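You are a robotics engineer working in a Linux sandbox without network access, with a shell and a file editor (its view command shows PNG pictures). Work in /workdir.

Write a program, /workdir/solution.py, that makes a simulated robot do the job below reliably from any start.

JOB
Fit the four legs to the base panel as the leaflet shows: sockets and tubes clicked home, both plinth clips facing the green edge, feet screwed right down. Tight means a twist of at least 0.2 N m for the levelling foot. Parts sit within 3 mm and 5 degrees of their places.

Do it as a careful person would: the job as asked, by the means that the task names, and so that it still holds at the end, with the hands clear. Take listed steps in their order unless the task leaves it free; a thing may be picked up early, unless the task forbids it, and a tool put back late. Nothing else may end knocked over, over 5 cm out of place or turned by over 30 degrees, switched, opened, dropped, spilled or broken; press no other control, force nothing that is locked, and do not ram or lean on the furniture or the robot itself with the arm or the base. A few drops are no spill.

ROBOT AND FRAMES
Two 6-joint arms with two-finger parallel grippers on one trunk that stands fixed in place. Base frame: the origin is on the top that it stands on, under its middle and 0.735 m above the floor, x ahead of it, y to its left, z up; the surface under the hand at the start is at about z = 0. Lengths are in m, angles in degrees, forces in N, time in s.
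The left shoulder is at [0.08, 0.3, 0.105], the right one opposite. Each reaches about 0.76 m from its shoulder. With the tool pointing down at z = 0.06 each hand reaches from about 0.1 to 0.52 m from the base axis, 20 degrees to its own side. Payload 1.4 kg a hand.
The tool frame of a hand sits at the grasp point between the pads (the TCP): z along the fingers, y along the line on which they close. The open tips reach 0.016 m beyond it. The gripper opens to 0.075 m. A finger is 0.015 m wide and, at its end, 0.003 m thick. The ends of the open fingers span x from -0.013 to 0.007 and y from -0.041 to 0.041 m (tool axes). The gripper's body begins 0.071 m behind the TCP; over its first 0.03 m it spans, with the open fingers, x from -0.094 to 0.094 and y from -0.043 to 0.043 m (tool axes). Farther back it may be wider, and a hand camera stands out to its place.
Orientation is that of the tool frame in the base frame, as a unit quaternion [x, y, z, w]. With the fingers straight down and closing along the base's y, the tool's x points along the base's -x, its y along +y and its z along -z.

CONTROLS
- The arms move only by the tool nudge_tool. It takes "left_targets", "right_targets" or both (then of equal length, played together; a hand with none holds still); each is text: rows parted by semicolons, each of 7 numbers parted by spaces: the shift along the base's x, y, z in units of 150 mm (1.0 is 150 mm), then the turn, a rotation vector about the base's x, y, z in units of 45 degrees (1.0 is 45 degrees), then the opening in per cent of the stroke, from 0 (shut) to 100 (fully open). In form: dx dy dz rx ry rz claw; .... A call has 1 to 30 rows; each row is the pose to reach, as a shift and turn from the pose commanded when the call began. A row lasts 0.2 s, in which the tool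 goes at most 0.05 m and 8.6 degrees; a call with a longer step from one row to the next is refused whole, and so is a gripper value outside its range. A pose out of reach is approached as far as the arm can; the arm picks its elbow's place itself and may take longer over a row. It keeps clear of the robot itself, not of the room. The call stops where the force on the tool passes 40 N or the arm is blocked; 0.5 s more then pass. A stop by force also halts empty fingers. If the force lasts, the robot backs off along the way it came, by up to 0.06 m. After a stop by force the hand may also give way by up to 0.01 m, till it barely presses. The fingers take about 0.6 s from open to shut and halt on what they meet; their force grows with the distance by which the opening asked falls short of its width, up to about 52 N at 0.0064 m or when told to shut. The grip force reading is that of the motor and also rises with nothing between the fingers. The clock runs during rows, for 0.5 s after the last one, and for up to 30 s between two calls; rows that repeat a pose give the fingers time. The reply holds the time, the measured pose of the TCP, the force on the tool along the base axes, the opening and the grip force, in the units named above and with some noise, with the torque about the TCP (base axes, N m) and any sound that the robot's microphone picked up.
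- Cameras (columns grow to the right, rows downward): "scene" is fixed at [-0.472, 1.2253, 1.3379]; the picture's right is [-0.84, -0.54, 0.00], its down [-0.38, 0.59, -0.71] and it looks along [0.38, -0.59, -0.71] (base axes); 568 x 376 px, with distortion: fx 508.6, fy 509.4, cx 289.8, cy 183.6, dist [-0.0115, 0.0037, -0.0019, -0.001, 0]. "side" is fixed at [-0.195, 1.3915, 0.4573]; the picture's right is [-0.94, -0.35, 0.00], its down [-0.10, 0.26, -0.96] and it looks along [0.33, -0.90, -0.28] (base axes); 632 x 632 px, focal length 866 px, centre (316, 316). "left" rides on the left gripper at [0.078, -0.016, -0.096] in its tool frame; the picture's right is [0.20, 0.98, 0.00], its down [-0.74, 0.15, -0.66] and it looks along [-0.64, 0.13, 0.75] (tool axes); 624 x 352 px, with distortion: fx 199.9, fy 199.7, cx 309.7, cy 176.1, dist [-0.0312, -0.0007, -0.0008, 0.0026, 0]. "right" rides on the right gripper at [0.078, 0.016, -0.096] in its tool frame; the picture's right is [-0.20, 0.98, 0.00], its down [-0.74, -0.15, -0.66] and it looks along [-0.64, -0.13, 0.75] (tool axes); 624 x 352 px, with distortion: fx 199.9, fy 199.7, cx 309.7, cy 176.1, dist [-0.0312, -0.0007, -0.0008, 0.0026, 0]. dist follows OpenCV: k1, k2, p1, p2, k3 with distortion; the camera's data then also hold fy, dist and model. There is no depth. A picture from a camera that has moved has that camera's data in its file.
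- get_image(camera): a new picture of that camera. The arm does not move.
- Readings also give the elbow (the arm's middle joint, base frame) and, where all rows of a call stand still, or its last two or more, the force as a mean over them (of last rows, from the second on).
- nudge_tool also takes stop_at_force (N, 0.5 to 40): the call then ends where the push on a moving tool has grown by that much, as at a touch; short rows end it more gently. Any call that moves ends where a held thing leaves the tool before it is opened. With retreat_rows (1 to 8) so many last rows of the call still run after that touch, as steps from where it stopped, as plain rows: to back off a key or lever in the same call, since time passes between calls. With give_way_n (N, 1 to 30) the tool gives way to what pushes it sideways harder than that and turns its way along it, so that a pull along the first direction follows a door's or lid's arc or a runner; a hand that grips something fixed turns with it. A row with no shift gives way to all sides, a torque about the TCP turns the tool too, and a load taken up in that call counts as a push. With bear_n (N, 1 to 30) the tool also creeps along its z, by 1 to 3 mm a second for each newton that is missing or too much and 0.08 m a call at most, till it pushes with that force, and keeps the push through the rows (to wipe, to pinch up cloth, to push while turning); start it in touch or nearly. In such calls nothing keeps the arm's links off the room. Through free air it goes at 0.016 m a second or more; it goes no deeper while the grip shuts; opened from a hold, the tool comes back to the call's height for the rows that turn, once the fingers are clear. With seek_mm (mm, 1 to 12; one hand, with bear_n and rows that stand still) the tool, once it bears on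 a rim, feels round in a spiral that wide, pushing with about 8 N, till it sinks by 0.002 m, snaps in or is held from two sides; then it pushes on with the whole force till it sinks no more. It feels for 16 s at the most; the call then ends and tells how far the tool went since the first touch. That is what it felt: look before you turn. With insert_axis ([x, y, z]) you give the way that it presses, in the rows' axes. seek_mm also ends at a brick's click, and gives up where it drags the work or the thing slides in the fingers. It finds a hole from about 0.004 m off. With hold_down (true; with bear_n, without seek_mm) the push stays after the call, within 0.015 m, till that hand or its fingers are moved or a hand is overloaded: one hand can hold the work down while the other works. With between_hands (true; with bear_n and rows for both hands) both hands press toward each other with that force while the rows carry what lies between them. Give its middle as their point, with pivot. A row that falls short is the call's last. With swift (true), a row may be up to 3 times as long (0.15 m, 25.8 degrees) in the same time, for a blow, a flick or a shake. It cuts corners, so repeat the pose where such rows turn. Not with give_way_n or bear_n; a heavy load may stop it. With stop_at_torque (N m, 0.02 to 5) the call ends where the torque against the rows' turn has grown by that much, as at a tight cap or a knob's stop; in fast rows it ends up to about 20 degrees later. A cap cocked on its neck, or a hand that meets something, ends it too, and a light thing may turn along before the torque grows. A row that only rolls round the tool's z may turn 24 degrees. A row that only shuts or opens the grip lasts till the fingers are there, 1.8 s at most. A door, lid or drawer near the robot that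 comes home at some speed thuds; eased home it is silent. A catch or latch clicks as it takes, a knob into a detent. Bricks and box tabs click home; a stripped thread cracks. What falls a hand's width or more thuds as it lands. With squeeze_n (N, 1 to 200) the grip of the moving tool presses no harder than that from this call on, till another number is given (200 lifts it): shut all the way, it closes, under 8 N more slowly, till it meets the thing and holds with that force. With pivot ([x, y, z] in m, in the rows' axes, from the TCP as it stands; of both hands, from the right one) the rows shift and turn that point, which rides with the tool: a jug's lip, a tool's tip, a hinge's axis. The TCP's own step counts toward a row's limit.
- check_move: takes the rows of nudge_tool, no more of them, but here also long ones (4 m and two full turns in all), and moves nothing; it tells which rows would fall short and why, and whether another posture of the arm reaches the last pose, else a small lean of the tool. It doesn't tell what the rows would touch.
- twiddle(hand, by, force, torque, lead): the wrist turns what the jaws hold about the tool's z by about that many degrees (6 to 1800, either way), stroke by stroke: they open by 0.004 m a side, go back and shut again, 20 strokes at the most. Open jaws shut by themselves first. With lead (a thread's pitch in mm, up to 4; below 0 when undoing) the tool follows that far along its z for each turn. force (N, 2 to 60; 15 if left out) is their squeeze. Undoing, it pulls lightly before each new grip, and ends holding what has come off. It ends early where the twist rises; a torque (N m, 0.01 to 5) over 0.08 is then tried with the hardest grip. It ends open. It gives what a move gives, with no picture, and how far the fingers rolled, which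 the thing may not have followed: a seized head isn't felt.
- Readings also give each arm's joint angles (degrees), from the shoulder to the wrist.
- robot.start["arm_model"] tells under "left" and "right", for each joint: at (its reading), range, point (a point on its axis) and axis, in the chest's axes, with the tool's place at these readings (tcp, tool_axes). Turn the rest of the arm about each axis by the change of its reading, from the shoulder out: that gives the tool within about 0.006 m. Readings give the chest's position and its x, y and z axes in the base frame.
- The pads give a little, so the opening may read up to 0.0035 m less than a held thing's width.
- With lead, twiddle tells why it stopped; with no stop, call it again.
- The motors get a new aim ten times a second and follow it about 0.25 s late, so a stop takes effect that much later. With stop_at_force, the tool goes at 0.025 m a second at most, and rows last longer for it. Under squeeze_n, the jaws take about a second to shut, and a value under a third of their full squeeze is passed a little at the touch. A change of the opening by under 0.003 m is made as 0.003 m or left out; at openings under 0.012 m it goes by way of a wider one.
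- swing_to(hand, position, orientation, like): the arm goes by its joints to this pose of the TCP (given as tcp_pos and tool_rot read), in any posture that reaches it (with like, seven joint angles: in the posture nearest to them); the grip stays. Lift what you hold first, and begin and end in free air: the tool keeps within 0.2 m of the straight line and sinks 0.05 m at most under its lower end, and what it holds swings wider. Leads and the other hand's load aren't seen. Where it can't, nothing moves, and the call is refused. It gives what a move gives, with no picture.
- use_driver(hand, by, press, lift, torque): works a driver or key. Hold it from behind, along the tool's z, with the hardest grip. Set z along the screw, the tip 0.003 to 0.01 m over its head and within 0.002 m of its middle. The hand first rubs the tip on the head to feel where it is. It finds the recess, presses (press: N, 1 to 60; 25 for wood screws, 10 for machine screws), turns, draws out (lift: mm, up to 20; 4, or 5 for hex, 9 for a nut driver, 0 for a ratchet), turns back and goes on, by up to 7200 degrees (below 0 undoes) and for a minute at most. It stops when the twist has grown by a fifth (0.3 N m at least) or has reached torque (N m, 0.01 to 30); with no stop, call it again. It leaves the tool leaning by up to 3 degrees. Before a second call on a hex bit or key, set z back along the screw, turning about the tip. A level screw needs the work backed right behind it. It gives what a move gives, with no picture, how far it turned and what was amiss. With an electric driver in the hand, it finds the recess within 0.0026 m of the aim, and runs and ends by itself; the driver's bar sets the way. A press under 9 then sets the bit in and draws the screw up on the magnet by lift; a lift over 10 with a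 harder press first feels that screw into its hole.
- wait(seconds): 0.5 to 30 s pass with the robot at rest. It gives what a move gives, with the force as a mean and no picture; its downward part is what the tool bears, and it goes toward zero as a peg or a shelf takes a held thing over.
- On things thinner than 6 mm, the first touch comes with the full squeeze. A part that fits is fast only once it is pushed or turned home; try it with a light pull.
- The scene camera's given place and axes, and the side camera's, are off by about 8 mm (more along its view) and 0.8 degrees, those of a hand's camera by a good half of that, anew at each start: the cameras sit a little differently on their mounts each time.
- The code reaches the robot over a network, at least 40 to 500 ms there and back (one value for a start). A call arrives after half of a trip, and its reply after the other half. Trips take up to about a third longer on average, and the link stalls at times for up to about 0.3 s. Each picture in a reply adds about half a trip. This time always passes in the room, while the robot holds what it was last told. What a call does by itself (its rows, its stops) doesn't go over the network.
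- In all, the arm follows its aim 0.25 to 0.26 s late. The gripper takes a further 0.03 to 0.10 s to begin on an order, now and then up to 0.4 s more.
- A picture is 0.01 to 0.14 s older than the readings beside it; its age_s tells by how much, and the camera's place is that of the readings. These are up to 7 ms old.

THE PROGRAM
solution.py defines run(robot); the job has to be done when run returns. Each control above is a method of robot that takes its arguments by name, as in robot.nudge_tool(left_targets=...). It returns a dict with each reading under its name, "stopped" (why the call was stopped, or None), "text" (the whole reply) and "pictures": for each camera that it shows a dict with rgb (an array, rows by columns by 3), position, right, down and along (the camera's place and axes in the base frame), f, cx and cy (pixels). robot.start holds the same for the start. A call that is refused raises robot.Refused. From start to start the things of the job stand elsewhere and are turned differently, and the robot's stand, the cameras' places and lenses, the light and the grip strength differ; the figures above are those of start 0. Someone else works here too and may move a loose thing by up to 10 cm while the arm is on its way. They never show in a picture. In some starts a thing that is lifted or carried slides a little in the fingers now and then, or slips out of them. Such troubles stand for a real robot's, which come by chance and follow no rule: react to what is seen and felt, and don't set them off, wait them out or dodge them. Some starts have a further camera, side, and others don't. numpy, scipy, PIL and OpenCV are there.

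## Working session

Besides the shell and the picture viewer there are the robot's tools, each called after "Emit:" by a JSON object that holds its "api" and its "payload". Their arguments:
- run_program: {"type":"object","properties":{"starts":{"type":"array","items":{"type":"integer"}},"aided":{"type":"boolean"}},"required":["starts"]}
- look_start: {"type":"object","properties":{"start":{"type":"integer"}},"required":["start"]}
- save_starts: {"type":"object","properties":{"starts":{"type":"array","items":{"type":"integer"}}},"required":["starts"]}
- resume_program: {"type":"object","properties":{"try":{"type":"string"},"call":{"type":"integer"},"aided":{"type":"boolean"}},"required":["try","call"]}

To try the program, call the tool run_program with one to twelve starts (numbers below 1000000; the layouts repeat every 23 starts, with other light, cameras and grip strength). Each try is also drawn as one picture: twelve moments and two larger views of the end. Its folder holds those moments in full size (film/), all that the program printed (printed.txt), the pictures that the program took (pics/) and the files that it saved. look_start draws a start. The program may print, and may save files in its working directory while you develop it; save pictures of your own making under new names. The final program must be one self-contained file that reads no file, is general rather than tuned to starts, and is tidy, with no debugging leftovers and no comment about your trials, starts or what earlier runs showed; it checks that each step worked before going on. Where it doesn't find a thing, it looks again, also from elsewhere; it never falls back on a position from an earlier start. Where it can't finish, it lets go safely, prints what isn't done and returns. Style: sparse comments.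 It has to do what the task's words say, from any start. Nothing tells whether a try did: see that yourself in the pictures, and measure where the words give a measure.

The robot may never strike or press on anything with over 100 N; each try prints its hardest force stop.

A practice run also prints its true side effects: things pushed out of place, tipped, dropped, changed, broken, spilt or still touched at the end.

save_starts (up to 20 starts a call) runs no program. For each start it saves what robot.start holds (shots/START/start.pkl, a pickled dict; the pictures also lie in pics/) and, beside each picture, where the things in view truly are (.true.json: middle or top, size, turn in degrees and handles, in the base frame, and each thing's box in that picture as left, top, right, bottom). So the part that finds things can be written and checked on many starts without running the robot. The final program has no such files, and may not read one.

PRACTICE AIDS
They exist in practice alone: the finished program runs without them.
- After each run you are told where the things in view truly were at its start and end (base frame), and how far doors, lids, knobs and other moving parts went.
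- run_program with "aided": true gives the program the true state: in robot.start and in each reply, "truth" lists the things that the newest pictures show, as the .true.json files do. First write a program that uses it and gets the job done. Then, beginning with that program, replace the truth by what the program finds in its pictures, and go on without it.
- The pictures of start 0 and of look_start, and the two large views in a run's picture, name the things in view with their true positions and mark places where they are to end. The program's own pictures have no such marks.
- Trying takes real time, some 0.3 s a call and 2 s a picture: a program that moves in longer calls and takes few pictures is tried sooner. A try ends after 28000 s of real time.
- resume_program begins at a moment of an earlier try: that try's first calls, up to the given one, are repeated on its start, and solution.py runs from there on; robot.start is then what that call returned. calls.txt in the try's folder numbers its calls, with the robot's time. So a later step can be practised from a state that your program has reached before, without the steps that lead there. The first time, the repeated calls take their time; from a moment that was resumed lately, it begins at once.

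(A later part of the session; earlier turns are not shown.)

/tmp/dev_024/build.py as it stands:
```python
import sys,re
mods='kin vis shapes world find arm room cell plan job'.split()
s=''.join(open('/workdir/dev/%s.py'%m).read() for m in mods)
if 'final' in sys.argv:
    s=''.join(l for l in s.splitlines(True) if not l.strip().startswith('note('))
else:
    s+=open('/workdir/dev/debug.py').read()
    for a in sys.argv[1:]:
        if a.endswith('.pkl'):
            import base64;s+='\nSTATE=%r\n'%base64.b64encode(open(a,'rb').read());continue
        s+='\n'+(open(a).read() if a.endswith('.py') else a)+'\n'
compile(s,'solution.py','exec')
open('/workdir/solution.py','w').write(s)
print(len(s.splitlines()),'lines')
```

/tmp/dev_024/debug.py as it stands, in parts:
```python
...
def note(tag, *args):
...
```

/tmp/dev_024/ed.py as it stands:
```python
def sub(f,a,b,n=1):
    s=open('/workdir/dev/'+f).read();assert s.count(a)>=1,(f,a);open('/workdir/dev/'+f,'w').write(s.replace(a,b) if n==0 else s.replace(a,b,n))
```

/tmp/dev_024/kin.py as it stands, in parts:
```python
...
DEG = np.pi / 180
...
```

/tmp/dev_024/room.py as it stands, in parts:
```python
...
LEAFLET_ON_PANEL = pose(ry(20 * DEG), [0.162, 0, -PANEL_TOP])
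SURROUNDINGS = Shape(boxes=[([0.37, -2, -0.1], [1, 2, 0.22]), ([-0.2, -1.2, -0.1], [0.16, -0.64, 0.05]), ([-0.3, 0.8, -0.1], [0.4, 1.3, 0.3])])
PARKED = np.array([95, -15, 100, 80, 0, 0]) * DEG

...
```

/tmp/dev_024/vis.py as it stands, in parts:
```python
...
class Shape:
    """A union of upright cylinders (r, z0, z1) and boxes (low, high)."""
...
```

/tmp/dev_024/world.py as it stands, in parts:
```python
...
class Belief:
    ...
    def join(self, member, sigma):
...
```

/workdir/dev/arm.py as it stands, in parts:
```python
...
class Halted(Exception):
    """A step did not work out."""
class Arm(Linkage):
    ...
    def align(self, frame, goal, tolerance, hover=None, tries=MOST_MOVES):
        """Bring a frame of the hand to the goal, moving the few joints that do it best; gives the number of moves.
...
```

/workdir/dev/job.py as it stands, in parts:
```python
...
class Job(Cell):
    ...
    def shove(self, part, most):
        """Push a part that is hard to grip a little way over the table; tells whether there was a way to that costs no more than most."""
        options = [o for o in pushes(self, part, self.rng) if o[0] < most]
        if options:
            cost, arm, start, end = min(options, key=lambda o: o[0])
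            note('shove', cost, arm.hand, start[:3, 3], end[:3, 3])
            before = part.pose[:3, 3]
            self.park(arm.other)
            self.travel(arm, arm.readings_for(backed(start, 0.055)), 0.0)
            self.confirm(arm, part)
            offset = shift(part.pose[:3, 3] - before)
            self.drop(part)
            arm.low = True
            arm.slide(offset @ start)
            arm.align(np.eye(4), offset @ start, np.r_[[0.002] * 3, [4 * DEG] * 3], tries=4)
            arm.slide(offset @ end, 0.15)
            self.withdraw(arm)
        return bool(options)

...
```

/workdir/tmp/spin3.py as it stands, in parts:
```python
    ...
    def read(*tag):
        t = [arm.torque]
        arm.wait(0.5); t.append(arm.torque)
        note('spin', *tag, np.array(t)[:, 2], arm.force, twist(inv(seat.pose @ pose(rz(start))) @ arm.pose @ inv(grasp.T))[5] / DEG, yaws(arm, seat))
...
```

View /workdir/tmp/m.png

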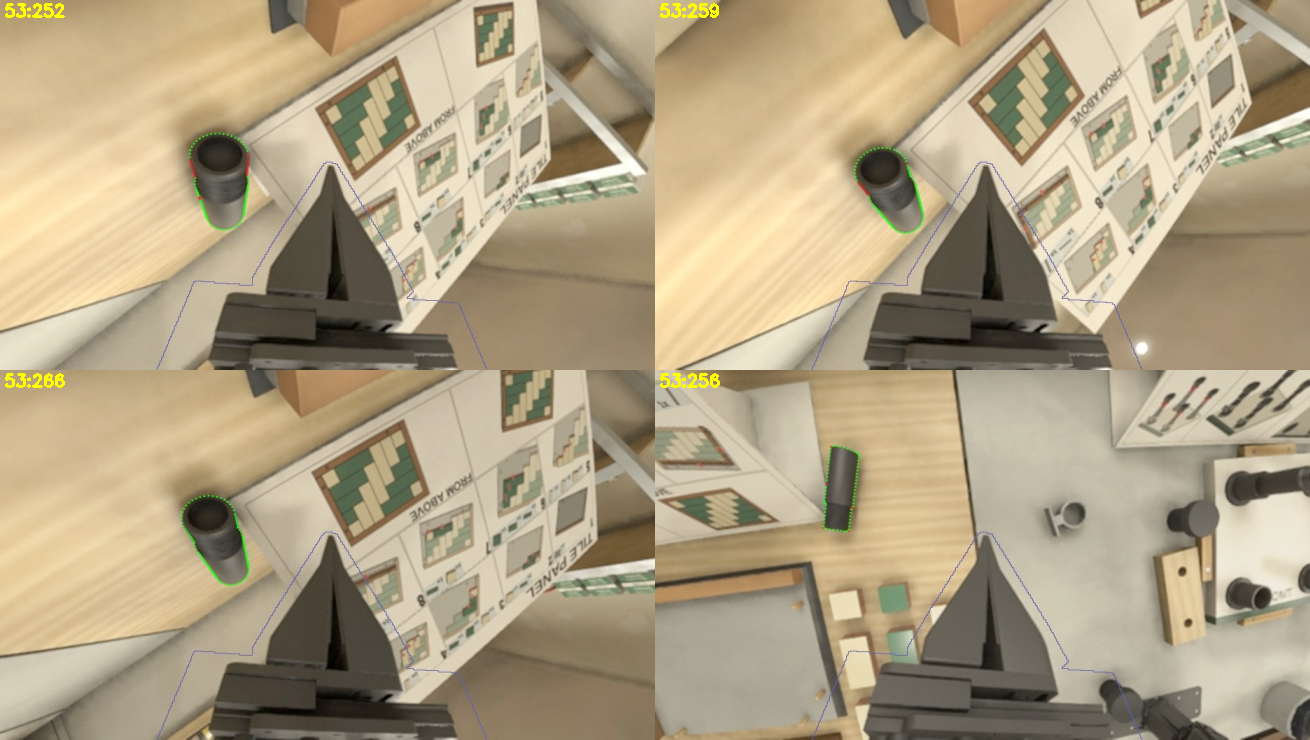

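```bash
cd /workdir/dev; python3 - <<'EOF'
from ed import sub
sub('room.py',"""SURROUNDINGS = Shape(boxes=[([0.37, -2, -0.1], [1, 2, 0.22]), ([-0.2, -1.2, -0.1], [0.16, -0.64, 0.05]), ([-0.3, 0.8, -0.1], [0.4, 1.3, 0.3])])""",
"""SURROUNDINGS = Shape(boxes=[([0.37, -2, -0.1], [1, 2, 0.22]), ([-0.2, -1.2, -0.1], [0.16, -0.64, 0.05]),
                            ([-0.3, 0.8, -0.1], [0.4, 1.3, 0.3]), ([0.09, 0.72, -0.1], [0.4, 1.3, 0.3])])""")
sub('job.py',"""            arm.align(np.eye(4), offset @ start, np.r_[[0.002] * 3, [4 * DEG] * 3], tries=4)
""","""            if arm.align(np.eye(4), offset @ start, np.r_[[0.0025] * 3, [4 * DEG] * 3], tries=7) == 7:
                raise Halted('the fingers do not get behind the %s' % part.kind)
""")
sub('job.py',"""            cost, arm, start, end = min(options, key=lambda o: o[0])
            note('shove', cost, arm.hand""","""            _, arm, start, end = min(options, key=lambda o: o[0])
            note('shove', _, arm.hand""")
EOF
python3 build.py; rm -rf /tmp/dev_027; cp -r /workdir/dev /tmp/dev_027
```

```text
2197 lines
```

Emit:
{"api": "run_program", "payload": {"starts": [100,101,102,103,104,105,106,107,108,109,110,122], "aided": false}}

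```text
start 100: the program ran to its end; ended at 2406 s after 1437 calls; force stops 0; side effects: none; picture: runs/027_start100/film.png
truly, at the start (base frame, m): plinth clip middle [0.507, 0.518, 0.009], turned -117.0 degrees; plinth clip middle [0.579, -0.142, 0.009], turned 76.0 degrees; leg socket middle [0.125, 0.391, 0.022], turned 81.0 degrees; leg tube middle [0.177, 0.568, 0.017], turned 103.0 degrees; levelling foot middle [0.46, 0.397, 0.021], turned 152.0 degrees; leg socket middle [0.205, -0.062, 0.028], turned -80.0 degrees; leg tube middle [0.234, -0.181, 0.054], turned -103.0 degrees; levelling foot middle [0.478, -0.246, 0.021], turned 71.0 degrees; leg socket middle [0.263, 0.356, 0.028], turned -104.0 degrees; leg tube middle [0.365, 0.459, 0.017], turned -90.0 degrees; levelling foot middle [0.413, 0.596, 0.021], turned -5.0 degrees; leg socket middle [0.295, -0.047, 0.028], turned -80.0 degrees; leg tube middle [0.379, -0.194, 0.017], turned -121.0 degrees; levelling foot middle [0.435, -0.054, 0.021], turned 131.0 degrees; face plate middle [0.44, -0.375, 0.022], turned -90.0 degrees; plate rest middle [0.36, -0.375, 0.009], turned -90.0 degrees
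truly, at the end (base frame, m): plinth clip middle [0.268, 0.25, 0.059], turned -91.0 degrees; plinth clip middle [0.267, 0.081, 0.059], turned -91.0 degrees; leg socket middle [0.275, 0.251, 0.028], turned 100.0 degrees; leg tube middle [0.455, 0.25, 0.077], turned 10.0 degrees; levelling foot middle [0.454, 0.08, 0.122], turned 61.0 degrees; leg socket middle [0.455, 0.25, 0.028], turned -103.0 degrees; leg tube middle [0.274, 0.081, 0.077], turned 171.0 degrees; levelling foot middle [0.274, 0.081, 0.122], turned 158.0 degrees; leg socket middle [0.274, 0.081, 0.028], turned -170.0 degrees; leg tube middle [0.274, 0.251, 0.077], turned 113.0 degrees; levelling foot middle [0.455, 0.25, 0.122], turned -115.0 degrees; leg socket middle [0.454, 0.08, 0.028], turned -107.0 degrees; leg tube middle [0.454, 0.08, 0.077], turned 66.0 degrees; levelling foot middle [0.274, 0.251, 0.122], turned -142.0 degrees; socket block middle [0.219, 0.367, 0.009], turned -104.0 degrees; grid yoke middle [0.235, -0.375, 0.022], turned -90.0 degrees
All four legs are fitted.

start 101: the program ran to its end; ended at 2640 s after 1445 calls; force stops 0; side effects: none; picture: runs/027_start101/film.png
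truly, at the start (base frame, m): plinth clip middle [0.365, 0.484, 0.009], turned 57.0 degrees; plinth clip middle [0.57, -0.322, 0.009], turned -165.0 degrees; leg socket middle [0.16, 0.07, 0.022], turned 24.0 degrees; leg tube middle [0.247, 0.384, 0.017], turned 3.0 degrees; levelling foot middle [0.469, 0.263, 0.021], turned -75.0 degrees; leg socket middle [0.323, -0.226, 0.022], turned -131.0 degrees; leg tube middle [0.143, -0.174, 0.017], turned -28.0 degrees; levelling foot middle [0.157, -0.064, 0.021], turned 171.0 degrees; leg socket middle [0.374, 0.265, 0.028], turned -93.0 degrees; leg tube middle [0.426, 0.391, 0.017], turned 29.0 degrees; levelling foot middle [0.622, 0.397, 0.021], turned -149.0 degrees; leg socket middle [0.414, -0.169, 0.028], turned -93.0 degrees; leg tube middle [0.408, -0.293, 0.017], turned 1.0 degrees; levelling foot middle [0.222, -0.344, 0.021], turned -11.0 degrees; socket block middle [0.328, 0.268, 0.009], turned -93.0 degrees; socket block middle [0.368, -0.166, 0.009], turned -93.0 degrees
truly, at the end (base frame, m): plinth clip middle [0.267, -0.019, 0.059], turned -91.0 degrees; plinth clip middle [0.268, 0.15, 0.059], turned -90.0 degrees; leg socket middle [0.275, 0.151, 0.028], turned 61.0 degrees; leg tube middle [0.275, 0.151, 0.077], turned -174.0 degrees; levelling foot middle [0.274, -0.019, 0.122], turned -89.0 degrees; leg socket middle [0.274, -0.019, 0.028], turned -123.0 degrees; leg tube middle [0.454, -0.02, 0.077], turned 38.0 degrees; levelling foot middle [0.275, 0.151, 0.122], turned -107.0 degrees; leg socket middle [0.455, 0.15, 0.028], turned -169.0 degrees; leg tube middle [0.455, 0.15, 0.077], turned 146.0 degrees; levelling foot middle [0.455, 0.15, 0.122], turned 133.0 degrees; leg socket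 middle [0.454, -0.02, 0.028], turned 137.0 degrees; leg tube middle [0.274, -0.019, 0.077], turned 28.0 degrees; levelling foot middle [0.454, -0.02, 0.122], turned -18.0 degrees; long green tile middle [0.14, 0.654, 0.009], turned 0.0 degrees; grid yoke middle [0.235, -0.475, 0.022], turned -90.0 degrees
All four legs are fitted.

start 102: the program ran to its end; ended at 2677 s after 1507 calls; force stops 0; side effects: none; picture: runs/027_start102/film.png
truly, at the start (base frame, m): plinth clip middle [0.416, 0.396, 0.009], turned -113.0 degrees; plinth clip middle [0.533, -0.158, 0.009], turned -71.0 degrees; leg socket middle [0.136, 0.39, 0.022], turned 161.0 degrees; leg tube middle [0.168, 0.544, 0.017], turned 117.0 degrees; levelling foot middle [0.589, 0.509, 0.021], turned -45.0 degrees; leg socket middle [0.113, 0.034, 0.022], turned 33.0 degrees; leg tube middle [0.19, -0.126, 0.017], turned -64.0 degrees; levelling foot middle [0.624, -0.2, 0.021], turned 62.0 degrees; leg socket middle [0.284, 0.372, 0.028], turned -92.0 degrees; leg tube middle [0.396, 0.515, 0.017], turned -76.0 degrees; levelling foot middle [0.277, 0.547, 0.021], turned 158.0 degrees; leg socket middle [0.419, -0.057, 0.028], turned -108.0 degrees; leg tube middle [0.319, -0.167, 0.017], turned -137.0 degrees; levelling foot middle [0.416, -0.226, 0.021], turned 63.0 degrees; face plate middle [0.44, -0.375, 0.022], turned -90.0 degrees; plate rest middle [0.36, -0.375, 0.009], turned -90.0 degrees
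truly, at the end (base frame, m): plinth clip middle [0.267, 0.25, 0.059], turned -90.0 degrees; plinth clip middle [0.268, 0.08, 0.059], turned -89.0 degrees; leg socket middle [0.275, 0.25, 0.028], turned 24.0 degrees; leg tube middle [0.455, 0.25, 0.077], turned 46.0 degrees; levelling foot middle [0.455, 0.25, 0.122], turned -88.0 degrees; leg socket middle [0.455, 0.08, 0.028], turned 147.0 degrees; leg tube middle [0.455, 0.08, 0.077], turned 84.0 degrees; levelling foot middle [0.455, 0.08, 0.122], turned 13.0 degrees; leg socket middle [0.455, 0.25, 0.028], turned 174.0 degrees; leg tube middle [0.275, 0.25, 0.077], turned 114.0 degrees; levelling foot middle [0.275, 0.25, 0.122], turned 145.0 degrees; leg socket middle [0.275, 0.08, 0.028], turned -79.0 degrees; leg tube middle [0.275, 0.08, 0.077], turned 180.0 degrees; levelling foot middle [0.275, 0.08, 0.122], turned 133.0 degrees; grid yoke middle [0.235, -0.375, 0.022], turned -90.0 degrees; socket block middle [0.238, 0.373, 0.009], turned -92.0 degrees
All four legs are fitted.

start 103: the program ran to its end; ended at 2416 s after 1408 calls; force stops 0; side effects: none; picture: runs/027_start103/film.png
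truly, at the start (base frame, m): plinth clip middle [0.504, 0.463, 0.009], turned 147.0 degrees; plinth clip middle [0.517, -0.127, 0.009], turned 5.0 degrees; leg socket middle [0.18, 0.354, 0.022], turned 94.0 degrees; leg tube middle [0.251, 0.541, 0.017], turned 49.0 degrees; levelling foot middle [0.592, 0.573, 0.021], turned -6.0 degrees; leg socket middle [0.158, -0.006, 0.022], turned -135.0 degrees; leg tube middle [0.144, -0.114, 0.017], turned 27.0 degrees; levelling foot middle [0.607, -0.15, 0.021], turned -48.0 degrees; leg socket middle [0.315, 0.449, 0.022], turned 128.0 degrees; leg tube middle [0.368, 0.558, 0.017], turned 19.0 degrees; levelling foot middle [0.168, 0.474, 0.021], turned 97.0 degrees; leg socket middle [0.382, -0.034, 0.028], turned -94.0 degrees; leg tube middle [0.29, -0.161, 0.017], turned -158.0 degrees; levelling foot middle [0.433, -0.173, 0.021], turned 51.0 degrees; face plate middle [0.44, -0.375, 0.022], turned -90.0 degrees; plate rest middle [0.36, -0.375, 0.009], turned -90.0 degrees
truly, at the end (base frame, m): plinth clip middle [0.268, 0.25, 0.059], turned -90.0 degrees; plinth clip middle [0.268, 0.08, 0.059], turned -90.0 degrees; leg socket middle [0.455, 0.25, 0.028], turned 7.0 degrees; leg tube middle [0.274, 0.251, 0.077], turned 99.0 degrees; levelling foot middle [0.274, 0.251, 0.122], turned 23.0 degrees; leg socket middle [0.275, 0.251, 0.028], turned -69.0 degrees; leg tube middle [0.274, 0.081, 0.077], turned -168.0 degrees; levelling foot middle [0.274, 0.081, 0.122], turned 25.0 degrees; leg socket middle [0.454, 0.08, 0.028], turned -118.0 degrees; leg tube middle [0.455, 0.25, 0.077], turned -36.0 degrees; levelling foot middle [0.454, 0.08, 0.122], turned -61.0 degrees; leg socket middle [0.274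, 0.081, 0.028], turned -68.0 degrees; leg tube middle [0.454, 0.08, 0.077], turned 64.0 degrees; levelling foot middle [0.455, 0.25, 0.122], turned 33.0 degrees; grid yoke middle [0.235, -0.375, 0.022], turned -90.0 degrees; long green tile middle [0.14, 0.754, 0.009], turned 0.0 degrees
All four legs are fitted.

start 104: the program ran to its end; ended at 2270 s after 1404 calls; force stops 0; side effects: none; picture: runs/027_start104/film.png
truly, at the start (base frame, m): plinth clip middle [0.539, 0.444, 0.009], turned 131.0 degrees; plinth clip middle [0.573, -0.125, 0.009], turned -12.0 degrees; leg socket middle [0.314, 0.476, 0.022], turned -175.0 degrees; leg tube middle [0.192, 0.454, 0.017], turned 51.0 degrees; levelling foot middle [0.65, 0.546, 0.021], turned 65.0 degrees; leg socket middle [0.168, -0.061, 0.028], turned -91.0 degrees; leg tube middle [0.09, -0.108, 0.017], turned 158.0 degrees; levelling foot middle [0.238, -0.161, 0.021], turned -171.0 degrees; leg socket middle [0.425, 0.374, 0.028], turned -127.0 degrees; leg tube middle [0.304, 0.595, 0.017], turned -171.0 degrees; levelling foot middle [0.475, 0.57, 0.021], turned -22.0 degrees; leg socket middle [0.395, -0.042, 0.022], turned -160.0 degrees; leg tube middle [0.387, -0.166, 0.017], turned 113.0 degrees; levelling foot middle [0.493, -0.233, 0.021], turned -49.0 degrees; face plate middle [0.44, -0.375, 0.022], turned -90.0 degrees; plate rest middle [0.36, -0.375, 0.009], turned -90.0 degrees
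truly, at the end (base frame, m): plinth clip middle [0.268, 0.25, 0.059], turned -91.0 degrees; plinth clip middle [0.268, 0.08, 0.059], turned -89.0 degrees; leg socket middle [0.455, 0.25, 0.028], turned 105.0 degrees; leg tube middle [0.274, 0.08, 0.077], turned -168.0 degrees; levelling foot middle [0.454, 0.08, 0.122], turned -19.0 degrees; leg socket middle [0.454, 0.08, 0.028], turned -147.0 degrees; leg tube middle [0.275, 0.25, 0.077], turned 176.0 degrees; levelling foot middle [0.455, 0.25, 0.122], turned -134.0 degrees; leg socket middle [0.275, 0.25, 0.028], turned -159.0 degrees; leg tube middle [0.454, 0.08, 0.077], turned 159.0 degrees; levelling foot middle [0.274, 0.25, 0.122], turned -13.0 degrees; leg socket middle [0.274, 0.08, 0.028], turned -133.0 degrees; leg tube middle [0.455, 0.25, 0.077], turned 164.0 degrees; levelling foot middle [0.274, 0.08, 0.122], turned 46.0 degrees; grid yoke middle [0.235, -0.375, 0.022], turned -90.0 degrees; long green tile middle [0.14, 0.754, 0.009], turned 0.0 degrees
All four legs are fitted.

start 105: the program ran to its end; ended at 2107 s after 1323 calls; force stops 0; side effects: none; picture: runs/027_start105/film.png
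truly, at the start (base frame, m): plinth clip middle [0.558, 0.436, 0.009], turned -87.0 degrees; plinth clip middle [0.531, -0.238, 0.009], turned 20.0 degrees; leg socket middle [0.151, 0.234, 0.022], turned -111.0 degrees; leg tube middle [0.274, 0.364, 0.017], turned 15.0 degrees; levelling foot middle [0.152, 0.369, 0.021], turned -1.0 degrees; leg socket middle [0.134, -0.14, 0.022], turned -44.0 degrees; leg tube middle [0.219, -0.334, 0.017], turned 17.0 degrees; levelling foot middle [0.363, -0.348, 0.021], turned -87.0 degrees; leg socket middle [0.462, 0.323, 0.022], turned -69.0 degrees; leg tube middle [0.345, 0.481, 0.017], turned 99.0 degrees; levelling foot middle [0.464, 0.481, 0.021], turned -65.0 degrees; leg socket middle [0.351, -0.134, 0.028], turned -95.0 degrees; leg tube middle [0.291, -0.251, 0.017], turned -179.0 degrees; levelling foot middle [0.47, -0.146, 0.021], turned 109.0 degrees; long green tile middle [0.14, 0.654, 0.009], turned 0.0 degrees; square cream tile middle [0.249, 0.654, 0.009], turned 0.0 degrees
truly, at the end (base frame, m): plinth clip middle [0.268, 0.151, 0.059], turned -92.0 degrees; plinth clip middle [0.267, -0.019, 0.059], turned -91.0 degrees; leg socket middle [0.275, 0.151, 0.028], turned -168.0 degrees; leg tube middle [0.275, 0.151, 0.077], turned -162.0 degrees; levelling foot middle [0.275, 0.151, 0.122], turned 117.0 degrees; leg socket middle [0.274, -0.019, 0.028], turned -35.0 degrees; leg tube middle [0.274, -0.019, 0.077], turned 148.0 degrees; levelling foot middle [0.455, -0.02, 0.122], turned -71.0 degrees; leg socket middle [0.455, 0.15, 0.028], turned -166.0 degrees; leg tube middle [0.455, 0.15, 0.077], turned 0.0 degrees; levelling foot middle [0.455, 0.15, 0.122], turned -165.0 degrees;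 leg socket middle [0.454, -0.02, 0.028], turned -89.0 degrees; leg tube middle [0.455, -0.02, 0.077], turned 91.0 degrees; levelling foot middle [0.274, -0.019, 0.122], turned -170.0 degrees; long green tile middle [0.14, 0.654, 0.009], turned 0.0 degrees; grid yoke middle [0.235, -0.475, 0.022], turned -90.0 degrees
All four legs are fitted.

start 106: the program ran to its end; ended at 2245 s after 1331 calls; force stops 0; side effects: none; picture: runs/027_start106/film.png
truly, at the start (base frame, m): plinth clip middle [0.626, 0.276, 0.009], turned -170.0 degrees; plinth clip middle [0.603, -0.284, 0.009], turned 112.0 degrees; leg socket middle [0.222, 0.164, 0.028], turned -77.0 degrees; leg tube middle [0.412, 0.281, 0.017], turned 124.0 degrees; levelling foot middle [0.215, 0.305, 0.021], turned -115.0 degrees; leg socket middle [0.115, -0.122, 0.022], turned -1.0 degrees; leg tube middle [0.203, -0.408, 0.017], turned 106.0 degrees; levelling foot middle [0.66, -0.379, 0.021], turned 43.0 degrees; leg socket middle [0.311, 0.185, 0.028], turned -77.0 degrees; leg tube middle [0.388, 0.405, 0.017], turned 146.0 degrees; levelling foot middle [0.443, 0.163, 0.021], turned 72.0 degrees; leg socket middle [0.46, -0.293, 0.028], turned -101.0 degrees; leg tube middle [0.321, -0.411, 0.017], turned 129.0 degrees; levelling foot middle [0.509, -0.391, 0.021], turned 113.0 degrees; grid yoke middle [0.235, -0.575, 0.022], turned -90.0 degrees; grid yoke middle [0.313, -0.575, 0.022], turned -90.0 degrees
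truly, at the end (base frame, m): plinth clip middle [0.268, 0.05, 0.059], turned -90.0 degrees; plinth clip middle [0.268, -0.12, 0.059], turned -89.0 degrees; leg socket middle [0.274, -0.119, 0.028], turned -109.0 degrees; leg tube middle [0.456, 0.049, 0.077], turned 146.0 degrees; levelling foot middle [0.275, 0.051, 0.122], turned -159.0 degrees; leg socket middle [0.456, 0.05, 0.028], turned 41.0 degrees; leg tube middle [0.274, -0.119, 0.077], turned -82.0 degrees; levelling foot middle [0.454, -0.12, 0.122], turned 25.0 degrees; leg socket middle [0.275, 0.051, 0.028], turned -103.0 degrees; leg tube middle [0.275, 0.051, 0.077], turned 60.0 degrees; levelling foot middle [0.457, 0.049, 0.122], turned 37.0 degrees; leg socket middle [0.454, -0.12, 0.028], turned -135.0 degrees; leg tube middle [0.454, -0.12, 0.077], turned -164.0 degrees; levelling foot middle [0.274, -0.119, 0.122], turned -148.0 degrees; long green tile middle [0.14, 0.554, 0.009], turned 0.0 degrees; long green tile middle [0.14, 0.623, 0.009], turned 0.0 degrees
All four legs are fitted.

start 107: the program ran to its end; ended at 2402 s after 1443 calls; force stops 0; side effects: none; picture: runs/027_start107/film.png
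truly, at the start (base frame, m): plinth clip middle [0.365, 0.373, 0.009], turned 82.0 degrees; plinth clip middle [0.591, -0.166, 0.009], turned -17.0 degrees; leg socket middle [0.185, 0.352, 0.028], turned -83.0 degrees; leg tube middle [0.167, 0.483, 0.017], turned 164.0 degrees; levelling foot middle [0.524, 0.468, 0.021], turned 16.0 degrees; leg socket middle [0.237, -0.057, 0.022], turned -166.0 degrees; leg tube middle [0.069, -0.119, 0.017], turned -55.0 degrees; levelling foot middle [0.314, -0.247, 0.021], turned -157.0 degrees; leg socket middle [0.276, 0.364, 0.028], turned -83.0 degrees; leg tube middle [0.427, 0.546, 0.017], turned -5.0 degrees; levelling foot middle [0.642, 0.568, 0.021], turned -61.0 degrees; leg socket middle [0.421, -0.068, 0.028], turned -90.0 degrees; leg tube middle [0.271, -0.189, 0.017], turned -21.0 degrees; levelling foot middle [0.43, -0.209, 0.021], turned -127.0 degrees; face plate middle [0.44, -0.375, 0.022], turned -90.0 degrees; plate rest middle [0.36, -0.375, 0.009], turned -90.0 degrees
truly, at the end (base frame, m): plinth clip middle [0.267, 0.25, 0.059], turned -91.0 degrees; plinth clip middle [0.268, 0.08, 0.059], turned -90.0 degrees; leg socket middle [0.275, 0.25, 0.028], turned -159.0 degrees; leg tube middle [0.274, 0.08, 0.077], turned -165.0 degrees; levelling foot middle [0.455, 0.25, 0.122], turned -31.0 degrees; leg socket middle [0.274, 0.08, 0.028], turned -158.0 degrees; leg tube middle [0.455, 0.08, 0.077], turned 88.0 degrees; levelling foot middle [0.275, 0.25, 0.122], turned -37.0 degrees; leg socket middle [0.455, 0.25, 0.028], turned 179.0 degrees; leg tube middle [0.455, 0.25, 0.077], turned 33.0 degrees; levelling foot middle [0.455, 0.08, 0.122], turned -165.0 degrees; leg socket middle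 [0.454, 0.08, 0.028], turned -95.0 degrees; leg tube middle [0.275, 0.25, 0.077], turned 100.0 degrees; levelling foot middle [0.274, 0.08, 0.122], turned -34.0 degrees; grid yoke middle [0.235, -0.375, 0.022], turned -90.0 degrees; socket block middle [0.23, 0.358, 0.009], turned -83.0 degrees
All four legs are fitted.

start 108: the program ran to its end; ended at 2901 s after 1759 calls; force stops 0; side effects: none; picture: runs/027_start108/film.png
truly, at the start (base frame, m): plinth clip middle [0.458, 0.427, 0.009], turned -112.0 degrees; plinth clip middle [0.514, -0.161, 0.009], turned -113.0 degrees; leg socket middle [0.206, 0.391, 0.028], turned -87.0 degrees; leg tube middle [0.247, 0.509, 0.017], turned 162.0 degrees; levelling foot middle [0.117, 0.472, 0.021], turned 109.0 degrees; leg socket middle [0.114, -0.005, 0.022], turned -4.0 degrees; leg tube middle [0.09, -0.115, 0.017], turned -178.0 degrees; levelling foot middle [0.63, -0.147, 0.021], turned -172.0 degrees; leg socket middle [0.298, 0.397, 0.028], turned -87.0 degrees; leg tube middle [0.415, 0.566, 0.017], turned -50.0 degrees; levelling foot middle [0.598, 0.54, 0.021], turned 91.0 degrees; leg socket middle [0.424, -0.03, 0.028], turned -79.0 degrees; leg tube middle [0.243, -0.192, 0.017], turned 81.0 degrees; levelling foot middle [0.415, -0.18, 0.021], turned -39.0 degrees; face plate middle [0.44, -0.375, 0.022], turned -90.0 degrees; plate rest middle [0.36, -0.375, 0.009], turned -90.0 degrees
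truly, at the end (base frame, m): plinth clip middle [0.268, 0.25, 0.059], turned -91.0 degrees; plinth clip middle [0.268, 0.08, 0.059], turned -90.0 degrees; leg socket middle [0.275, 0.25, 0.028], turned -156.0 degrees; leg tube middle [0.455, 0.25, 0.077], turned 24.0 degrees; levelling foot middle [0.275, 0.25, 0.122], turned 44.0 degrees; leg socket middle [0.455, 0.08, 0.028], turned -25.0 degrees; leg tube middle [0.455, 0.08, 0.077], turned 106.0 degrees; levelling foot middle [0.455, 0.08, 0.122], turned -162.0 degrees; leg socket middle [0.455, 0.25, 0.028], turned -173.0 degrees; leg tube middle [0.275, 0.08, 0.077], turned 180.0 degrees; levelling foot middle [0.455, 0.25, 0.122], turned 19.0 degrees; leg socket middle [0.275, 0.08, 0.028], turned -41.0 degrees; leg tube middle [0.275, 0.25, 0.077], turned 78.0 degrees; levelling foot middle [0.275, 0.08, 0.122], turned 50.0 degrees; grid yoke middle [0.235, -0.375, 0.022], turned -90.0 degrees; socket block middle [0.251, 0.394, 0.009], turned -87.0 degrees
All four legs are fitted.

start 109: the program ran to its end; ended at 4257 s after 2193 calls; force stops 0; side effects: none; picture: runs/027_start109/film.png
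truly, at the start (base frame, m): plinth clip middle [0.504, 0.438, 0.009], turned -9.0 degrees; plinth clip middle [0.578, -0.219, 0.009], turned 165.0 degrees; leg socket middle [0.172, 0.296, 0.022], turned 119.0 degrees; leg tube middle [0.147, 0.445, 0.017], turned -161.0 degrees; levelling foot middle [0.472, 0.296, 0.021], turned 130.0 degrees; leg socket middle [0.115, -0.151, 0.022], turned -69.0 degrees; leg tube middle [0.181, -0.238, 0.017], turned -9.0 degrees; levelling foot middle [0.165, -0.027, 0.021], turned 113.0 degrees; leg socket middle [0.356, 0.287, 0.028], turned -90.0 degrees; leg tube middle [0.357, 0.448, 0.017], turned -131.0 degrees; levelling foot middle [0.631, 0.39, 0.021], turned 55.0 degrees; leg socket middle [0.353, -0.138, 0.028], turned -92.0 degrees; leg tube middle [0.378, -0.288, 0.017], turned -152.0 degrees; levelling foot middle [0.562, -0.324, 0.021], turned -38.0 degrees; socket block middle [0.31, 0.287, 0.009], turned -90.0 degrees; face plate middle [0.44, -0.475, 0.022], turned -90.0 degrees
truly, at the end (base frame, m): plinth clip middle [0.268, -0.019, 0.059], turned -90.0 degrees; plinth clip middle [0.281, 0.153, 0.059], turned 110.0 degrees; leg socket middle [0.275, 0.151, 0.028], turned -132.0 degrees; leg tube middle [0.276, 0.151, 0.077], turned 20.0 degrees; levelling foot middle [0.274, -0.019, 0.122], turned 119.0 degrees; leg socket middle [0.274, -0.019, 0.028], turned -56.0 degrees; leg tube middle [0.274, -0.019, 0.077], turned -64.0 degrees; levelling foot middle [0.276, 0.151, 0.122], turned 64.0 degrees; leg socket middle [0.455, 0.15, 0.028], turned 173.0 degrees; leg tube middle [0.455, 0.15, 0.077], turned 129.0 degrees; levelling foot middle [0.455, 0.15, 0.122], turned -24.0 degrees; leg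 socket middle [0.454, -0.02, 0.028], turned -170.0 degrees; leg tube middle [0.454, -0.02, 0.077], turned 76.0 degrees; levelling foot middle [0.454, -0.02, 0.122], turned -45.0 degrees; long green tile middle [0.14, 0.654, 0.009], turned 0.0 degrees; grid yoke middle [0.235, -0.475, 0.022], turned -90.0 degrees
Stopped: gave up on the front left clip
Not done: the front left clip

start 110: the program ran to its end; ended at 2250 s after 1368 calls; force stops 0; side effects: none; picture: runs/027_start110/film.png
truly, at the start (base frame, m): plinth clip middle [0.45, 0.387, 0.009], turned 101.0 degrees; plinth clip middle [0.599, -0.317, 0.009], turned -153.0 degrees; leg socket middle [0.291, 0.251, 0.022], turned -169.0 degrees; leg tube middle [0.2, 0.412, 0.017], turned -104.0 degrees; levelling foot middle [0.579, 0.446, 0.021], turned 113.0 degrees; leg socket middle [0.206, -0.127, 0.028], turned -103.0 degrees; leg tube middle [0.262, -0.309, 0.017], turned 12.0 degrees; levelling foot middle [0.492, -0.251, 0.021], turned 149.0 degrees; leg socket middle [0.448, 0.292, 0.028], turned -73.0 degrees; leg tube middle [0.331, 0.445, 0.017], turned 164.0 degrees; levelling foot middle [0.655, 0.343, 0.021], turned -177.0 degrees; leg socket middle [0.296, -0.147, 0.028], turned -103.0 degrees; leg tube middle [0.45, -0.345, 0.017], turned -179.0 degrees; levelling foot middle [0.377, -0.25, 0.021], turned 45.0 degrees; square cream tile middle [0.249, 0.654, 0.009], turned 0.0 degrees; long green tile middle [0.14, 0.654, 0.009], turned 0.0 degrees
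truly, at the end (base frame, m): plinth clip middle [0.268, -0.02, 0.059], turned -91.0 degrees; plinth clip middle [0.268, 0.15, 0.059], turned -90.0 degrees; leg socket middle [0.454, -0.02, 0.028], turned 69.0 degrees; leg tube middle [0.455, 0.15, 0.077], turned 13.0 degrees; levelling foot middle [0.275, 0.15, 0.122], turned 124.0 degrees; leg socket middle [0.275, 0.15, 0.028], turned -66.0 degrees; leg tube middle [0.274, -0.02, 0.077], turned 167.0 degrees; levelling foot middle [0.454, -0.02, 0.122], turned 125.0 degrees; leg socket middle [0.455, 0.15, 0.028], turned -153.0 degrees; leg tube middle [0.275, 0.15, 0.077], turned 79.0 degrees; levelling foot middle [0.455, 0.15, 0.122], turned 127.0 degrees; leg socket middle [0.274, -0.02, 0.028], turned -83.0 degrees; leg tube middle [0.454, -0.02, 0.077], turned 67.0 degrees; levelling foot middle [0.274, -0.02, 0.122], turned 152.0 degrees; long green tile middle [0.14, 0.654, 0.009], turned 0.0 degrees; grid yoke middle [0.235, -0.475, 0.022], turned -90.0 degrees
All four legs are fitted.

start 122: the program ran to its end; ended at 3027 s after 1571 calls; force stops 0; side effects: none; picture: runs/027_start122/film.png
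truly, at the start (base frame, m): plinth clip middle [0.444, 0.449, 0.009], turned -167.0 degrees; plinth clip middle [0.533, -0.313, 0.009], turned 99.0 degrees; leg socket middle [0.24, 0.253, 0.028], turned -83.0 degrees; leg tube middle [0.213, 0.376, 0.054], turned -62.0 degrees; levelling foot middle [0.415, 0.251, 0.021], turned -91.0 degrees; leg socket middle [0.183, -0.137, 0.022], turned -102.0 degrees; leg tube middle [0.284, -0.341, 0.017], turned 143.0 degrees; levelling foot middle [0.512, -0.155, 0.021], turned -135.0 degrees; leg socket middle [0.331, 0.264, 0.028], turned -83.0 degrees; leg tube middle [0.331, 0.461, 0.017], turned 150.0 degrees; levelling foot middle [0.131, 0.391, 0.021], turned 49.0 degrees; leg socket middle [0.334, -0.145, 0.028], turned -84.0 degrees; leg tube middle [0.26, -0.244, 0.017], turned -15.0 degrees; levelling foot middle [0.422, -0.207, 0.021], turned -84.0 degrees; socket block middle [0.285, 0.258, 0.009], turned -83.0 degrees; socket block middle [0.289, -0.149, 0.009], turned -84.0 degrees
truly, at the end (base frame, m): plinth clip middle [0.268, 0.15, 0.059], turned -90.0 degrees; plinth clip middle [0.268, -0.02, 0.059], turned -92.0 degrees; leg socket middle [0.455, 0.15, 0.028], turned -179.0 degrees; leg tube middle [0.455, 0.15, 0.077], turned 180.0 degrees; levelling foot middle [0.275, 0.15, 0.122], turned -100.0 degrees; leg socket middle [0.274, -0.02, 0.028], turned 153.0 degrees; leg tube middle [0.454, -0.02, 0.077], turned 93.0 degrees; levelling foot middle [0.454, -0.02, 0.122], turned -119.0 degrees; leg socket middle [0.275, 0.15, 0.028], turned -114.0 degrees; leg tube middle [0.275, 0.15, 0.077], turned 78.0 degrees; levelling foot middle [0.455, 0.15, 0.122], turned 3.0 degrees; leg socket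 middle [0.454, -0.02, 0.028], turned -119.0 degrees; leg tube middle [0.274, -0.02, 0.077], turned 175.0 degrees; levelling foot middle [0.274, -0.02, 0.122], turned -7.0 degrees; long green tile middle [0.14, 0.654, 0.009], turned 0.0 degrees; grid yoke middle [0.235, -0.475, 0.022], turned -90.0 degrees
All four legs are fitted.
```

```bash
cd /workdir/dev; cat > summ.py <<'EOF'
import glob,sys,re
for d in sorted(glob.glob('../runs/%03d_*'%int(sys.argv[1]))):
    L=open(d+'/notes.txt').read().split('\n')
    tw=[re.findall(r'[-\d.]+',l.split('[')[1])[-2:] for l in L if ' tight ' in l and 'TROUBLE' not in l]
    tr=['%s %s'%(l.split()[1],' '.join(l.split()[3:])[:60]) for l in L if 'TROUBLE' in l or ' crash ' in l]
    said=[w for l in L if ' said ' in l for w in ('pop','crack','thud','leant') if w in l]
    print(d[12:],'tw',' '.join('/'.join(x[1:5] for x in t) for t in tw),'snaps',sum('snap' in l for l in L),*said,'|',' ; '.join(tr)[:500])
EOF
python3 summ.py 27; grep -E "plate|screw|TROUBLE|tight|checkpoint|stroke" ../runs/027_start109/notes.txt | awk '/tight 1/{f=1} f' | cut -c1-150 | head -n 70
```

```text
start100 tw .4/.37 .34/.39 .4/.4 .41/.37 snaps 8 thud | #295 the left arm stopped in row 21 (left hand): the held thing l
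start101 tw .38/.45 .24/.4 .35/.31 .49/.47 snaps 8 leant | #515 the left arm touched something
start102 tw .43/.39 .27/.37 .33/.34 .35/.38 snaps 8 | #503 the tube does not go in ; #597 the tube does not go in
start103 tw .41/.38 .36/.34 .38/.34 .41/.43 snaps 8 | 
start104 tw .44/.44 .38/.4 .42/.43 .41/.39 snaps 8 | 
start105 tw .36/.39 .34/.38 .26/.36 .41/.41 snaps 8 | 
start106 tw .34/.36 .38/.4 .34/.41 .3/.34 snaps 8 | #325 the tube has moved
start107 tw .34/.44 .29/.35 .39/.32 .52/.41 snaps 8 | 
start108 tw .44/.44 .34/.36 .34/.4 .29/.37 snaps 8 | #406 the tube does not go in ; #500 the tube does not go in ; #600 the tube does not go in ; #686 the tube does not go in ; #1593 the fingers do not get round the foot
start109 tw .42/.43 .48/.45 .36/.32 .46/.4 snaps 8 | #1181 the front left clip does not face the green edge ; #1739 the front left clip does not face the green edge ; #1962 the front left clip does not face the green edge ; #2190 the front left clip does not face the green edge
start110 tw .34/.41 .22/.4 .32/.34 .41/.42 snaps 8 | 
start122 tw .41/.38 .42/.45 .41/.41 .47/.45 snaps 8 | #246 the tube has moved ; #265 the tube has moved ; #432 the tube does not go in ; #505 the tube does not go in ; #1388 the foot has moved
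1755 #979 tight 1 [0.0 0.07 0.07 0.14 0.48 0.45]
1762 #983 plate 1 True 18.99 -7.423 -108.4 [-0.388 0.262 -0.052 -0.136 -0.144]
1762 #983 screw left 20 210 130 False
1789 #995 stroke 121.8 2 0 [-0.1 0.6 0.8 -0.6 -0.3 -1.4] [-2.9 0.7 0.4] [-0.01 -0.06 0.25] 0.0566
1808 #1003 stroke 121.8 2 0 [0.0 1.2 0.4 -0.4 0.2 -1.4] [-1.4 0.7 -0.8] [-0.05 -0.11 0.22] 0.0562
1817 #1008 plate 1 False -5.794 -16.69 168 [0.0 -0.0 0.0 -0.0 0.0]
1825 #1011 plate 1 False -15 -30.77 168 [-0.0 -0.0 0.0 0.0 0.0]
1831 #1014 plate 1 False -23.66 -40.8 6 [-0.0 -0.0 0.0 -0.0 -0.0]
1831 #1014 screw left 20 210 130 False
1850 #1024 stroke 86 2 0 [-0.4 1.4 1.4 -0.7 -0.1 -1.7] [-0.8 -0.1 2.1] [0.01 -0.1 0.21] 0.057
1865 #1031 stroke 86 2 0 [0.2 0.6 0.4 -0.6 -0.0 -1.6] [-0.8 -0.5 1.7] [-0.03 -0.02 0.18] 0.0566
1875 #1036 plate 1 False 10.99 -7.924 -162 [-0.0 -0.0 0.0 0.0 0.0]
1884 #1039 plate 1 True 26.66 -12.92 -160.7 [-0.195 0.656 0.125 -0.34 -0.006]
1884 #1039 screw left 20 210 130 False
1902 #1047 stroke 95.64 2 0 [1.5 0.1 -0.6 -1.0 0.2 -1.9] [-1.3 -0.7 3.2] [0.07 -0.02 0.27] 0.0562
1918 #1054 stroke 95.64 2 0 [-0.2 1.4 0.3 -0.6 0.0 -1.9] [-1.4 0.0 0.4] [-0.01 -0.08 0.22] 0.0566
1927 #1060 plate 1 False -2.173 -13.9 -169.5 [0.0 0.0 0.0 -0.0 0.0]
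1934 #1063 plate 1 False -14.77 -28.21 9 [-0.0 -0.0 0.0 0.0 -0.0]
1946 #1067 plate 1 False -19.85 -46.15 7.5 [0.0 -0.0 0.0 0.0 -0.0]
1946 #1067 screw left 20 210 130 False
1972 #1078 stroke 86 2 0 [-0.5 1.2 0.5 -0.6 -0.5 -1.7] [-1.4 -0.3 1.2] [-0.04 -0.06 0.19] 0.057
1987 #1085 stroke 86 2 0 [0.2 1.0 0.5 -0.6 0.1 -1.8] [-1.2 0.2 1.1] [0.0 -0.1 0.25] 0.0566
1997 #1090 plate 1 False 6.095 -11.54 -160.5 [0.0 0.0 0.0 -0.0 -0.0]
2005 #1093 plate 1 True 23.06 -17.31 -159.4 [-0.281 0.568 0.097 -0.274 0.087]
2005 #1093 screw left 20 210 130 False
2021 #1101 stroke 96.32 2 0 [0.8 1.5 1.8 -0.8 0.4 -2.3] [-1.5 -0.1 0.7] [-0.02 -0.08 0.2] 0.0562
2036 #1108 stroke 96.32 2 0 [-0.1 1.5 0.7 -0.9 0.1 -2.5] [-1.5 0.3 -0.8] [-0.02 -0.07 0.18] 0.0566
2048 #1114 plate 1 False -1.151 -11.33 165 [-0.0 0.0 -0.0 0.0 0.0]
2057 #1117 plate 1 False -12.88 -30 129 [0.0 -0.0 0.0 -0.0 0.0]
2064 #1120 plate 1 False -24.55 -40.58 4.5 [0.0 -0.0 -0.0 0.0 0.0]
2064 #1120 screw left 20 210 130 False
2083 #1130 stroke 86 2 0 [-0.1 0.8 0.2 -0.5 0.0 -1.8] [-1.9 0.3 0.9] [-0.02 -0.09 0.25] 0.057
2098 #1137 stroke 86 2 0 [-0.3 -0.1 0.7 -0.5 0.1 -1.6] [-1.6 0.1 0.6] [-0.05 -0.1 0.21] 0.0566
2107 #1142 plate 1 True 8.917 -8.571 -161 [-0.295 0.499 -0.424 0.183 -0.033]
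2107 #1142 screw left 20 210 130 False
2128 #1151 stroke 95.5 2 0 [-0.3 1.1 0.3 -0.5 -0.0 -1.4] [-1.8 0.2 0.6] [0.0 -0.08 0.23] 0.0562
2145 #1158 stroke 95.5 2 0 [-0.0 1.4 0.6 -0.4 0.2 -1.5] [-0.9 0.6 0.9] [0.02 -0.07 0.24] 0.0566
2153 #1163 plate 1 False -5.843 -16.34 172.5 [0.0 -0.0 0.0 -0.0 0.0]
2167 #1168 plate 1 True -17.4 -32.57 10.99 [-1.1 0.1 0.1 -0.4 0.1]
2167 #1168 screw left 20 210 130 False
2186 #1179 stroke 11.99 2 0 [0.4 1.4 0.8 -1.1 -0.1 -1.8] [0.4 -1.0 3.2] [0.05 0.04 0.19] 0.057
2190 #1181 TROUBLE the front left clip does not face the green edge
2196 #1186 plate 1 False 2.867 -10.9 -3 [0.0 0.0 0.0 -0.0 -0.0]
2203 #1190 plate 1 True -4.445 -22.4 0.413 [-0.836 0.304 0.084 0.168 -0.118]
2203 #1190 checkpoint 
2264 #1230 stroke 50 2 0 [0.8 0.4 -0.5 -1.2 0.3 -1.9] [-2.3 -2.3 1.1] [0.0 0.07 0.07] 0.0559
2271 #1236 screw right 40 260 90 False
2291 #1247 stroke 90 2 0 [-1.5 1.8 1.0 -0.6 -0.3 -0.6] [-1.1 -3.1 2.4] [0.03 -0.04 0.08] 0.0562
2306 #1254 stroke 90 2 0 [2.5 0.9 2.5 -0.7 0.4 -1.1] [-1.9 -2.8 0.4] [0.03 -0.02 0.04] 0.0562
2320 #1261 stroke 90 2 0 [2.3 1.3 2.5 -0.7 0.8 -1.0] [-3.0 -2.7 0.5] [0.05 -0.04 0.05] 0.0562
2335 #1268 stroke 90 2 0 [2.5 0.7 2.2 -0.4 0.5 -0.6] [-2.2 -2.8 0.0] [-0.01 -0.04 0.08] 0.0562
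2349 #1275 stroke 90 2 0 [1.6 0.5 1.4 -0.6 0.3 -0.7] [-1.9 -2.1 1.3] [-0.01 -0.01 0.07] 0.0562
2364 #1282 stroke 90 2 0 [1.5 0.7 2.5 -0.6 0.5 -1.0] [-2.9 -3.2 -0.1] [0.05 -0.02 0.07] 0.0562
2378 #1289 stroke 90 2 0 [2.7 0.9 2.0 -0.7 0.6 -1.1] [-2.2 -2.1 0.2] [0.0 -0.02 0.08] 0.0562
2393 #1296 stroke 90 2 0 [2.1 1.2 2.2 -0.6 0.5 -0.9] [-2.2 -2.9 0.5] [-0.01 -0.01 0.07] 0.0562
2408 #1303 stroke 90 2 0 [2.6 0.9 1.1 -0.7 0.5 -1.2] [-1.4 -1.8 0.6] [-0.01 -0.04 0.07] 0.0562
2422 #1310 stroke 90 2 0 [2.3 0.9 1.7 -0.6 0.4 -1.1] [-2.2 -2.4 1.4] [0.01 0.02 0.09] 0.0562
2437 #1317 stroke 90 2 0 [1.5 0.3 1.6 -0.8 0.4 -1.1] [-1.9 -2.8 0.9] [0.02 -0.03 0.09] 0.0562
2451 #1324 stroke 90 2 0 [1.7 0.9 1.9 -0.7 0.7 -1.3] [-2.3 -2.5 0.8] [0.04 0.01 0.07] 0.0562
2466 #1331 stroke 90 2 0 [3.0 0.8 1.3 -0.7 0.5 -1.2] [-2.1 -1.7 1.2] [0.06 0.06 0.06] 0.0562
2480 #1338 stroke 90 2 0 [2.3 1.1 1.1 -0.9 0.6 -1.1] [-2.6 -2.3 1.0] [0.06 -0.03 0.07] 0.0562
2491 #1344 screw right 30 250 70 True
2513 #1358 stroke 70 22.4 0 [5.2 -0.5 3.8 0.5 1.7 -1.5] [-2.6 -2.6 21.2] [0.26 -0.32 0.06] 0.057
2529 #1366 stroke 70 22.4 0 [6.2 -0.8 5.1 -0.3 1.8 -3.0] [-2.7 -2.4 21.2] [0.27 -0.27 0.36] 0.057
2544 #1374 stroke 70 22.4 0 [6.0 -0.7 3.4 -0.2 1.7 -3.1] [-2.1 -2.3 21.8] [0.24 -0.21 0.32] 0.057
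2548 #1376 tight 2 [0.0 0.06 0.36 0.32]
2549 #1377 checkpoint 
2610 #1412 stroke 120 2 0 [0.0 1.5 -0.0 -0.3 0.3 -0.9] [-2.4 -0.3 1.0] [0.01 0.03 0.03] 0.0562
2616 #1417 screw left 40 220 120 False
2639 #1427 stroke 120 2 0 [-0.3 0.0 1.7 -0.3 -0.2 -1.2] [-2.7 -0.5 -0.1] [-0.06 0.04 0.09] 0.0562
```

```bash
cd /workdir/dev; grep -E "plate 1|fits" ../runs/027_start109/notes.txt | awk '$2>="#1008" && $2<="#1190" && length($2)==5' | grep -B2 -E "plate" | grep -v "^--" | cut -c1-150 | awk 'NR<=21 || NR>42'
```

```text
1817 #1008 fits v208 p84/1.00/2.7 t21/0.86/1.1 s28/1.00/1.7
1817 #1008 plate 1 False -5.794 -16.69 168 [0.0 -0.0 0.0 -0.0 0.0]
1825 #1011 fits v209 p77/0.97/1.4 t17/0.71/1.7 s50/0.84/1.5
1825 #1011 fits v210 c62/0.29/1.0!
1825 #1011 plate 1 False -15 -30.77 168 [-0.0 -0.0 0.0 0.0 0.0]
1831 #1014 fits v211 p78/0.97/1.8 f105/0.61/4.6 f106/0.70/1.3 c16/0.50/0.5! t12/0.58/2.9! s17/1.00/1.0 s36/0.78/2.2
1831 #1014 fits v212 c82/0.59/2.0!
1831 #1014 plate 1 False -23.66 -40.8 6 [-0.0 -0.0 0.0 -0.0 -0.0]
1875 #1036 fits v216 p94/1.00/1.0 t23/0.83/0.8 s39/0.97/1.7 c12/0.42/0.6! s16/1.00/1.3
1875 #1036 fits v217 c53/0.51/1.3!
1875 #1036 plate 1 False 10.99 -7.924 -162 [-0.0 -0.0 0.0 0.0 0.0]
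1884 #1039 fits v218 p112/0.94/1.2 f53/0.94/3.1 t26/0.92/2.0 s60/1.00/1.1 s26/0.92/1.1
1884 #1039 fits v219 c73/0.64/1.6
1884 #1039 plate 1 True 26.66 -12.92 -160.7 [-0.195 0.656 0.125 -0.34 -0.006]
1910 #1052 fits v222 p84/1.00/0.9 c45/0.16/1.3! s47/0.77/0.7 f101/0.85/1.4
1927 #1060 fits v223 p117/0.96/1.7 f48/0.58/2.6! t20/0.70/2.1 s25/0.96/0.8 f16/0.88/0.4 t16/0.69/0.1 c81/0.70/0.9 s38/1.00/0.8
1927 #1060 plate 1 False -2.173 -13.9 -169.5 [0.0 0.0 0.0 -0.0 0.0]
1934 #1063 fits v224 p64/0.91/2.3 f27/0.93/2.9 t28/0.75/0.5 s65/0.85/1.2
1934 #1063 plate 1 False -14.77 -28.21 9 [-0.0 -0.0 0.0 0.0 -0.0]
1946 #1067 fits v225 p73/1.00/0.5 f96/0.70/4.0 f95/0.79/1.6 c20/0.55/0.7! t20/0.60/1.1! s26/1.00/0.6 s33/1.00/1.8
1946 #1067 fits v226 c94/0.41/2.2!
2153 #1163 plate 1 False -5.843 -16.34 172.5 [0.0 -0.0 0.0 -0.0 0.0]
2167 #1168 fits v251 p77/0.87/1.8 f30/0.97/1.5 t22/0.59/0.8! s58/0.93/0.7
2167 #1168 fits v252 c74/0.68/2.7
2167 #1168 plate 1 True -17.4 -32.57 10.99 [-1.1 0.1 0.1 -0.4 0.1]
2183 #1177 fits v254 p82/1.00/1.3 t13/0.54/1.0! c85/0.51/1.8! s31/1.00/1.7 f97/0.70/3.1
2196 #1186 fits v255 p88/0.98/2.1 f18/0.39/2.4! t23/0.78/1.5 s49/1.00/0.7
2196 #1186 plate 1 False 2.867 -10.9 -3 [0.0 0.0 0.0 -0.0 -0.0]
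2203 #1190 fits v256 p106/0.97/1.1 f63/0.70/2.4 t18/0.89/3.6 s43/1.00/0.6 t17/0.76/0.9 s24/1.00/0.8
2203 #1190 fits v257 c82/0.68/1.8
2203 #1190 plate 1 True -4.445 -22.4 0.413 [-0.836 0.304 0.084 0.168 -0.118]
```

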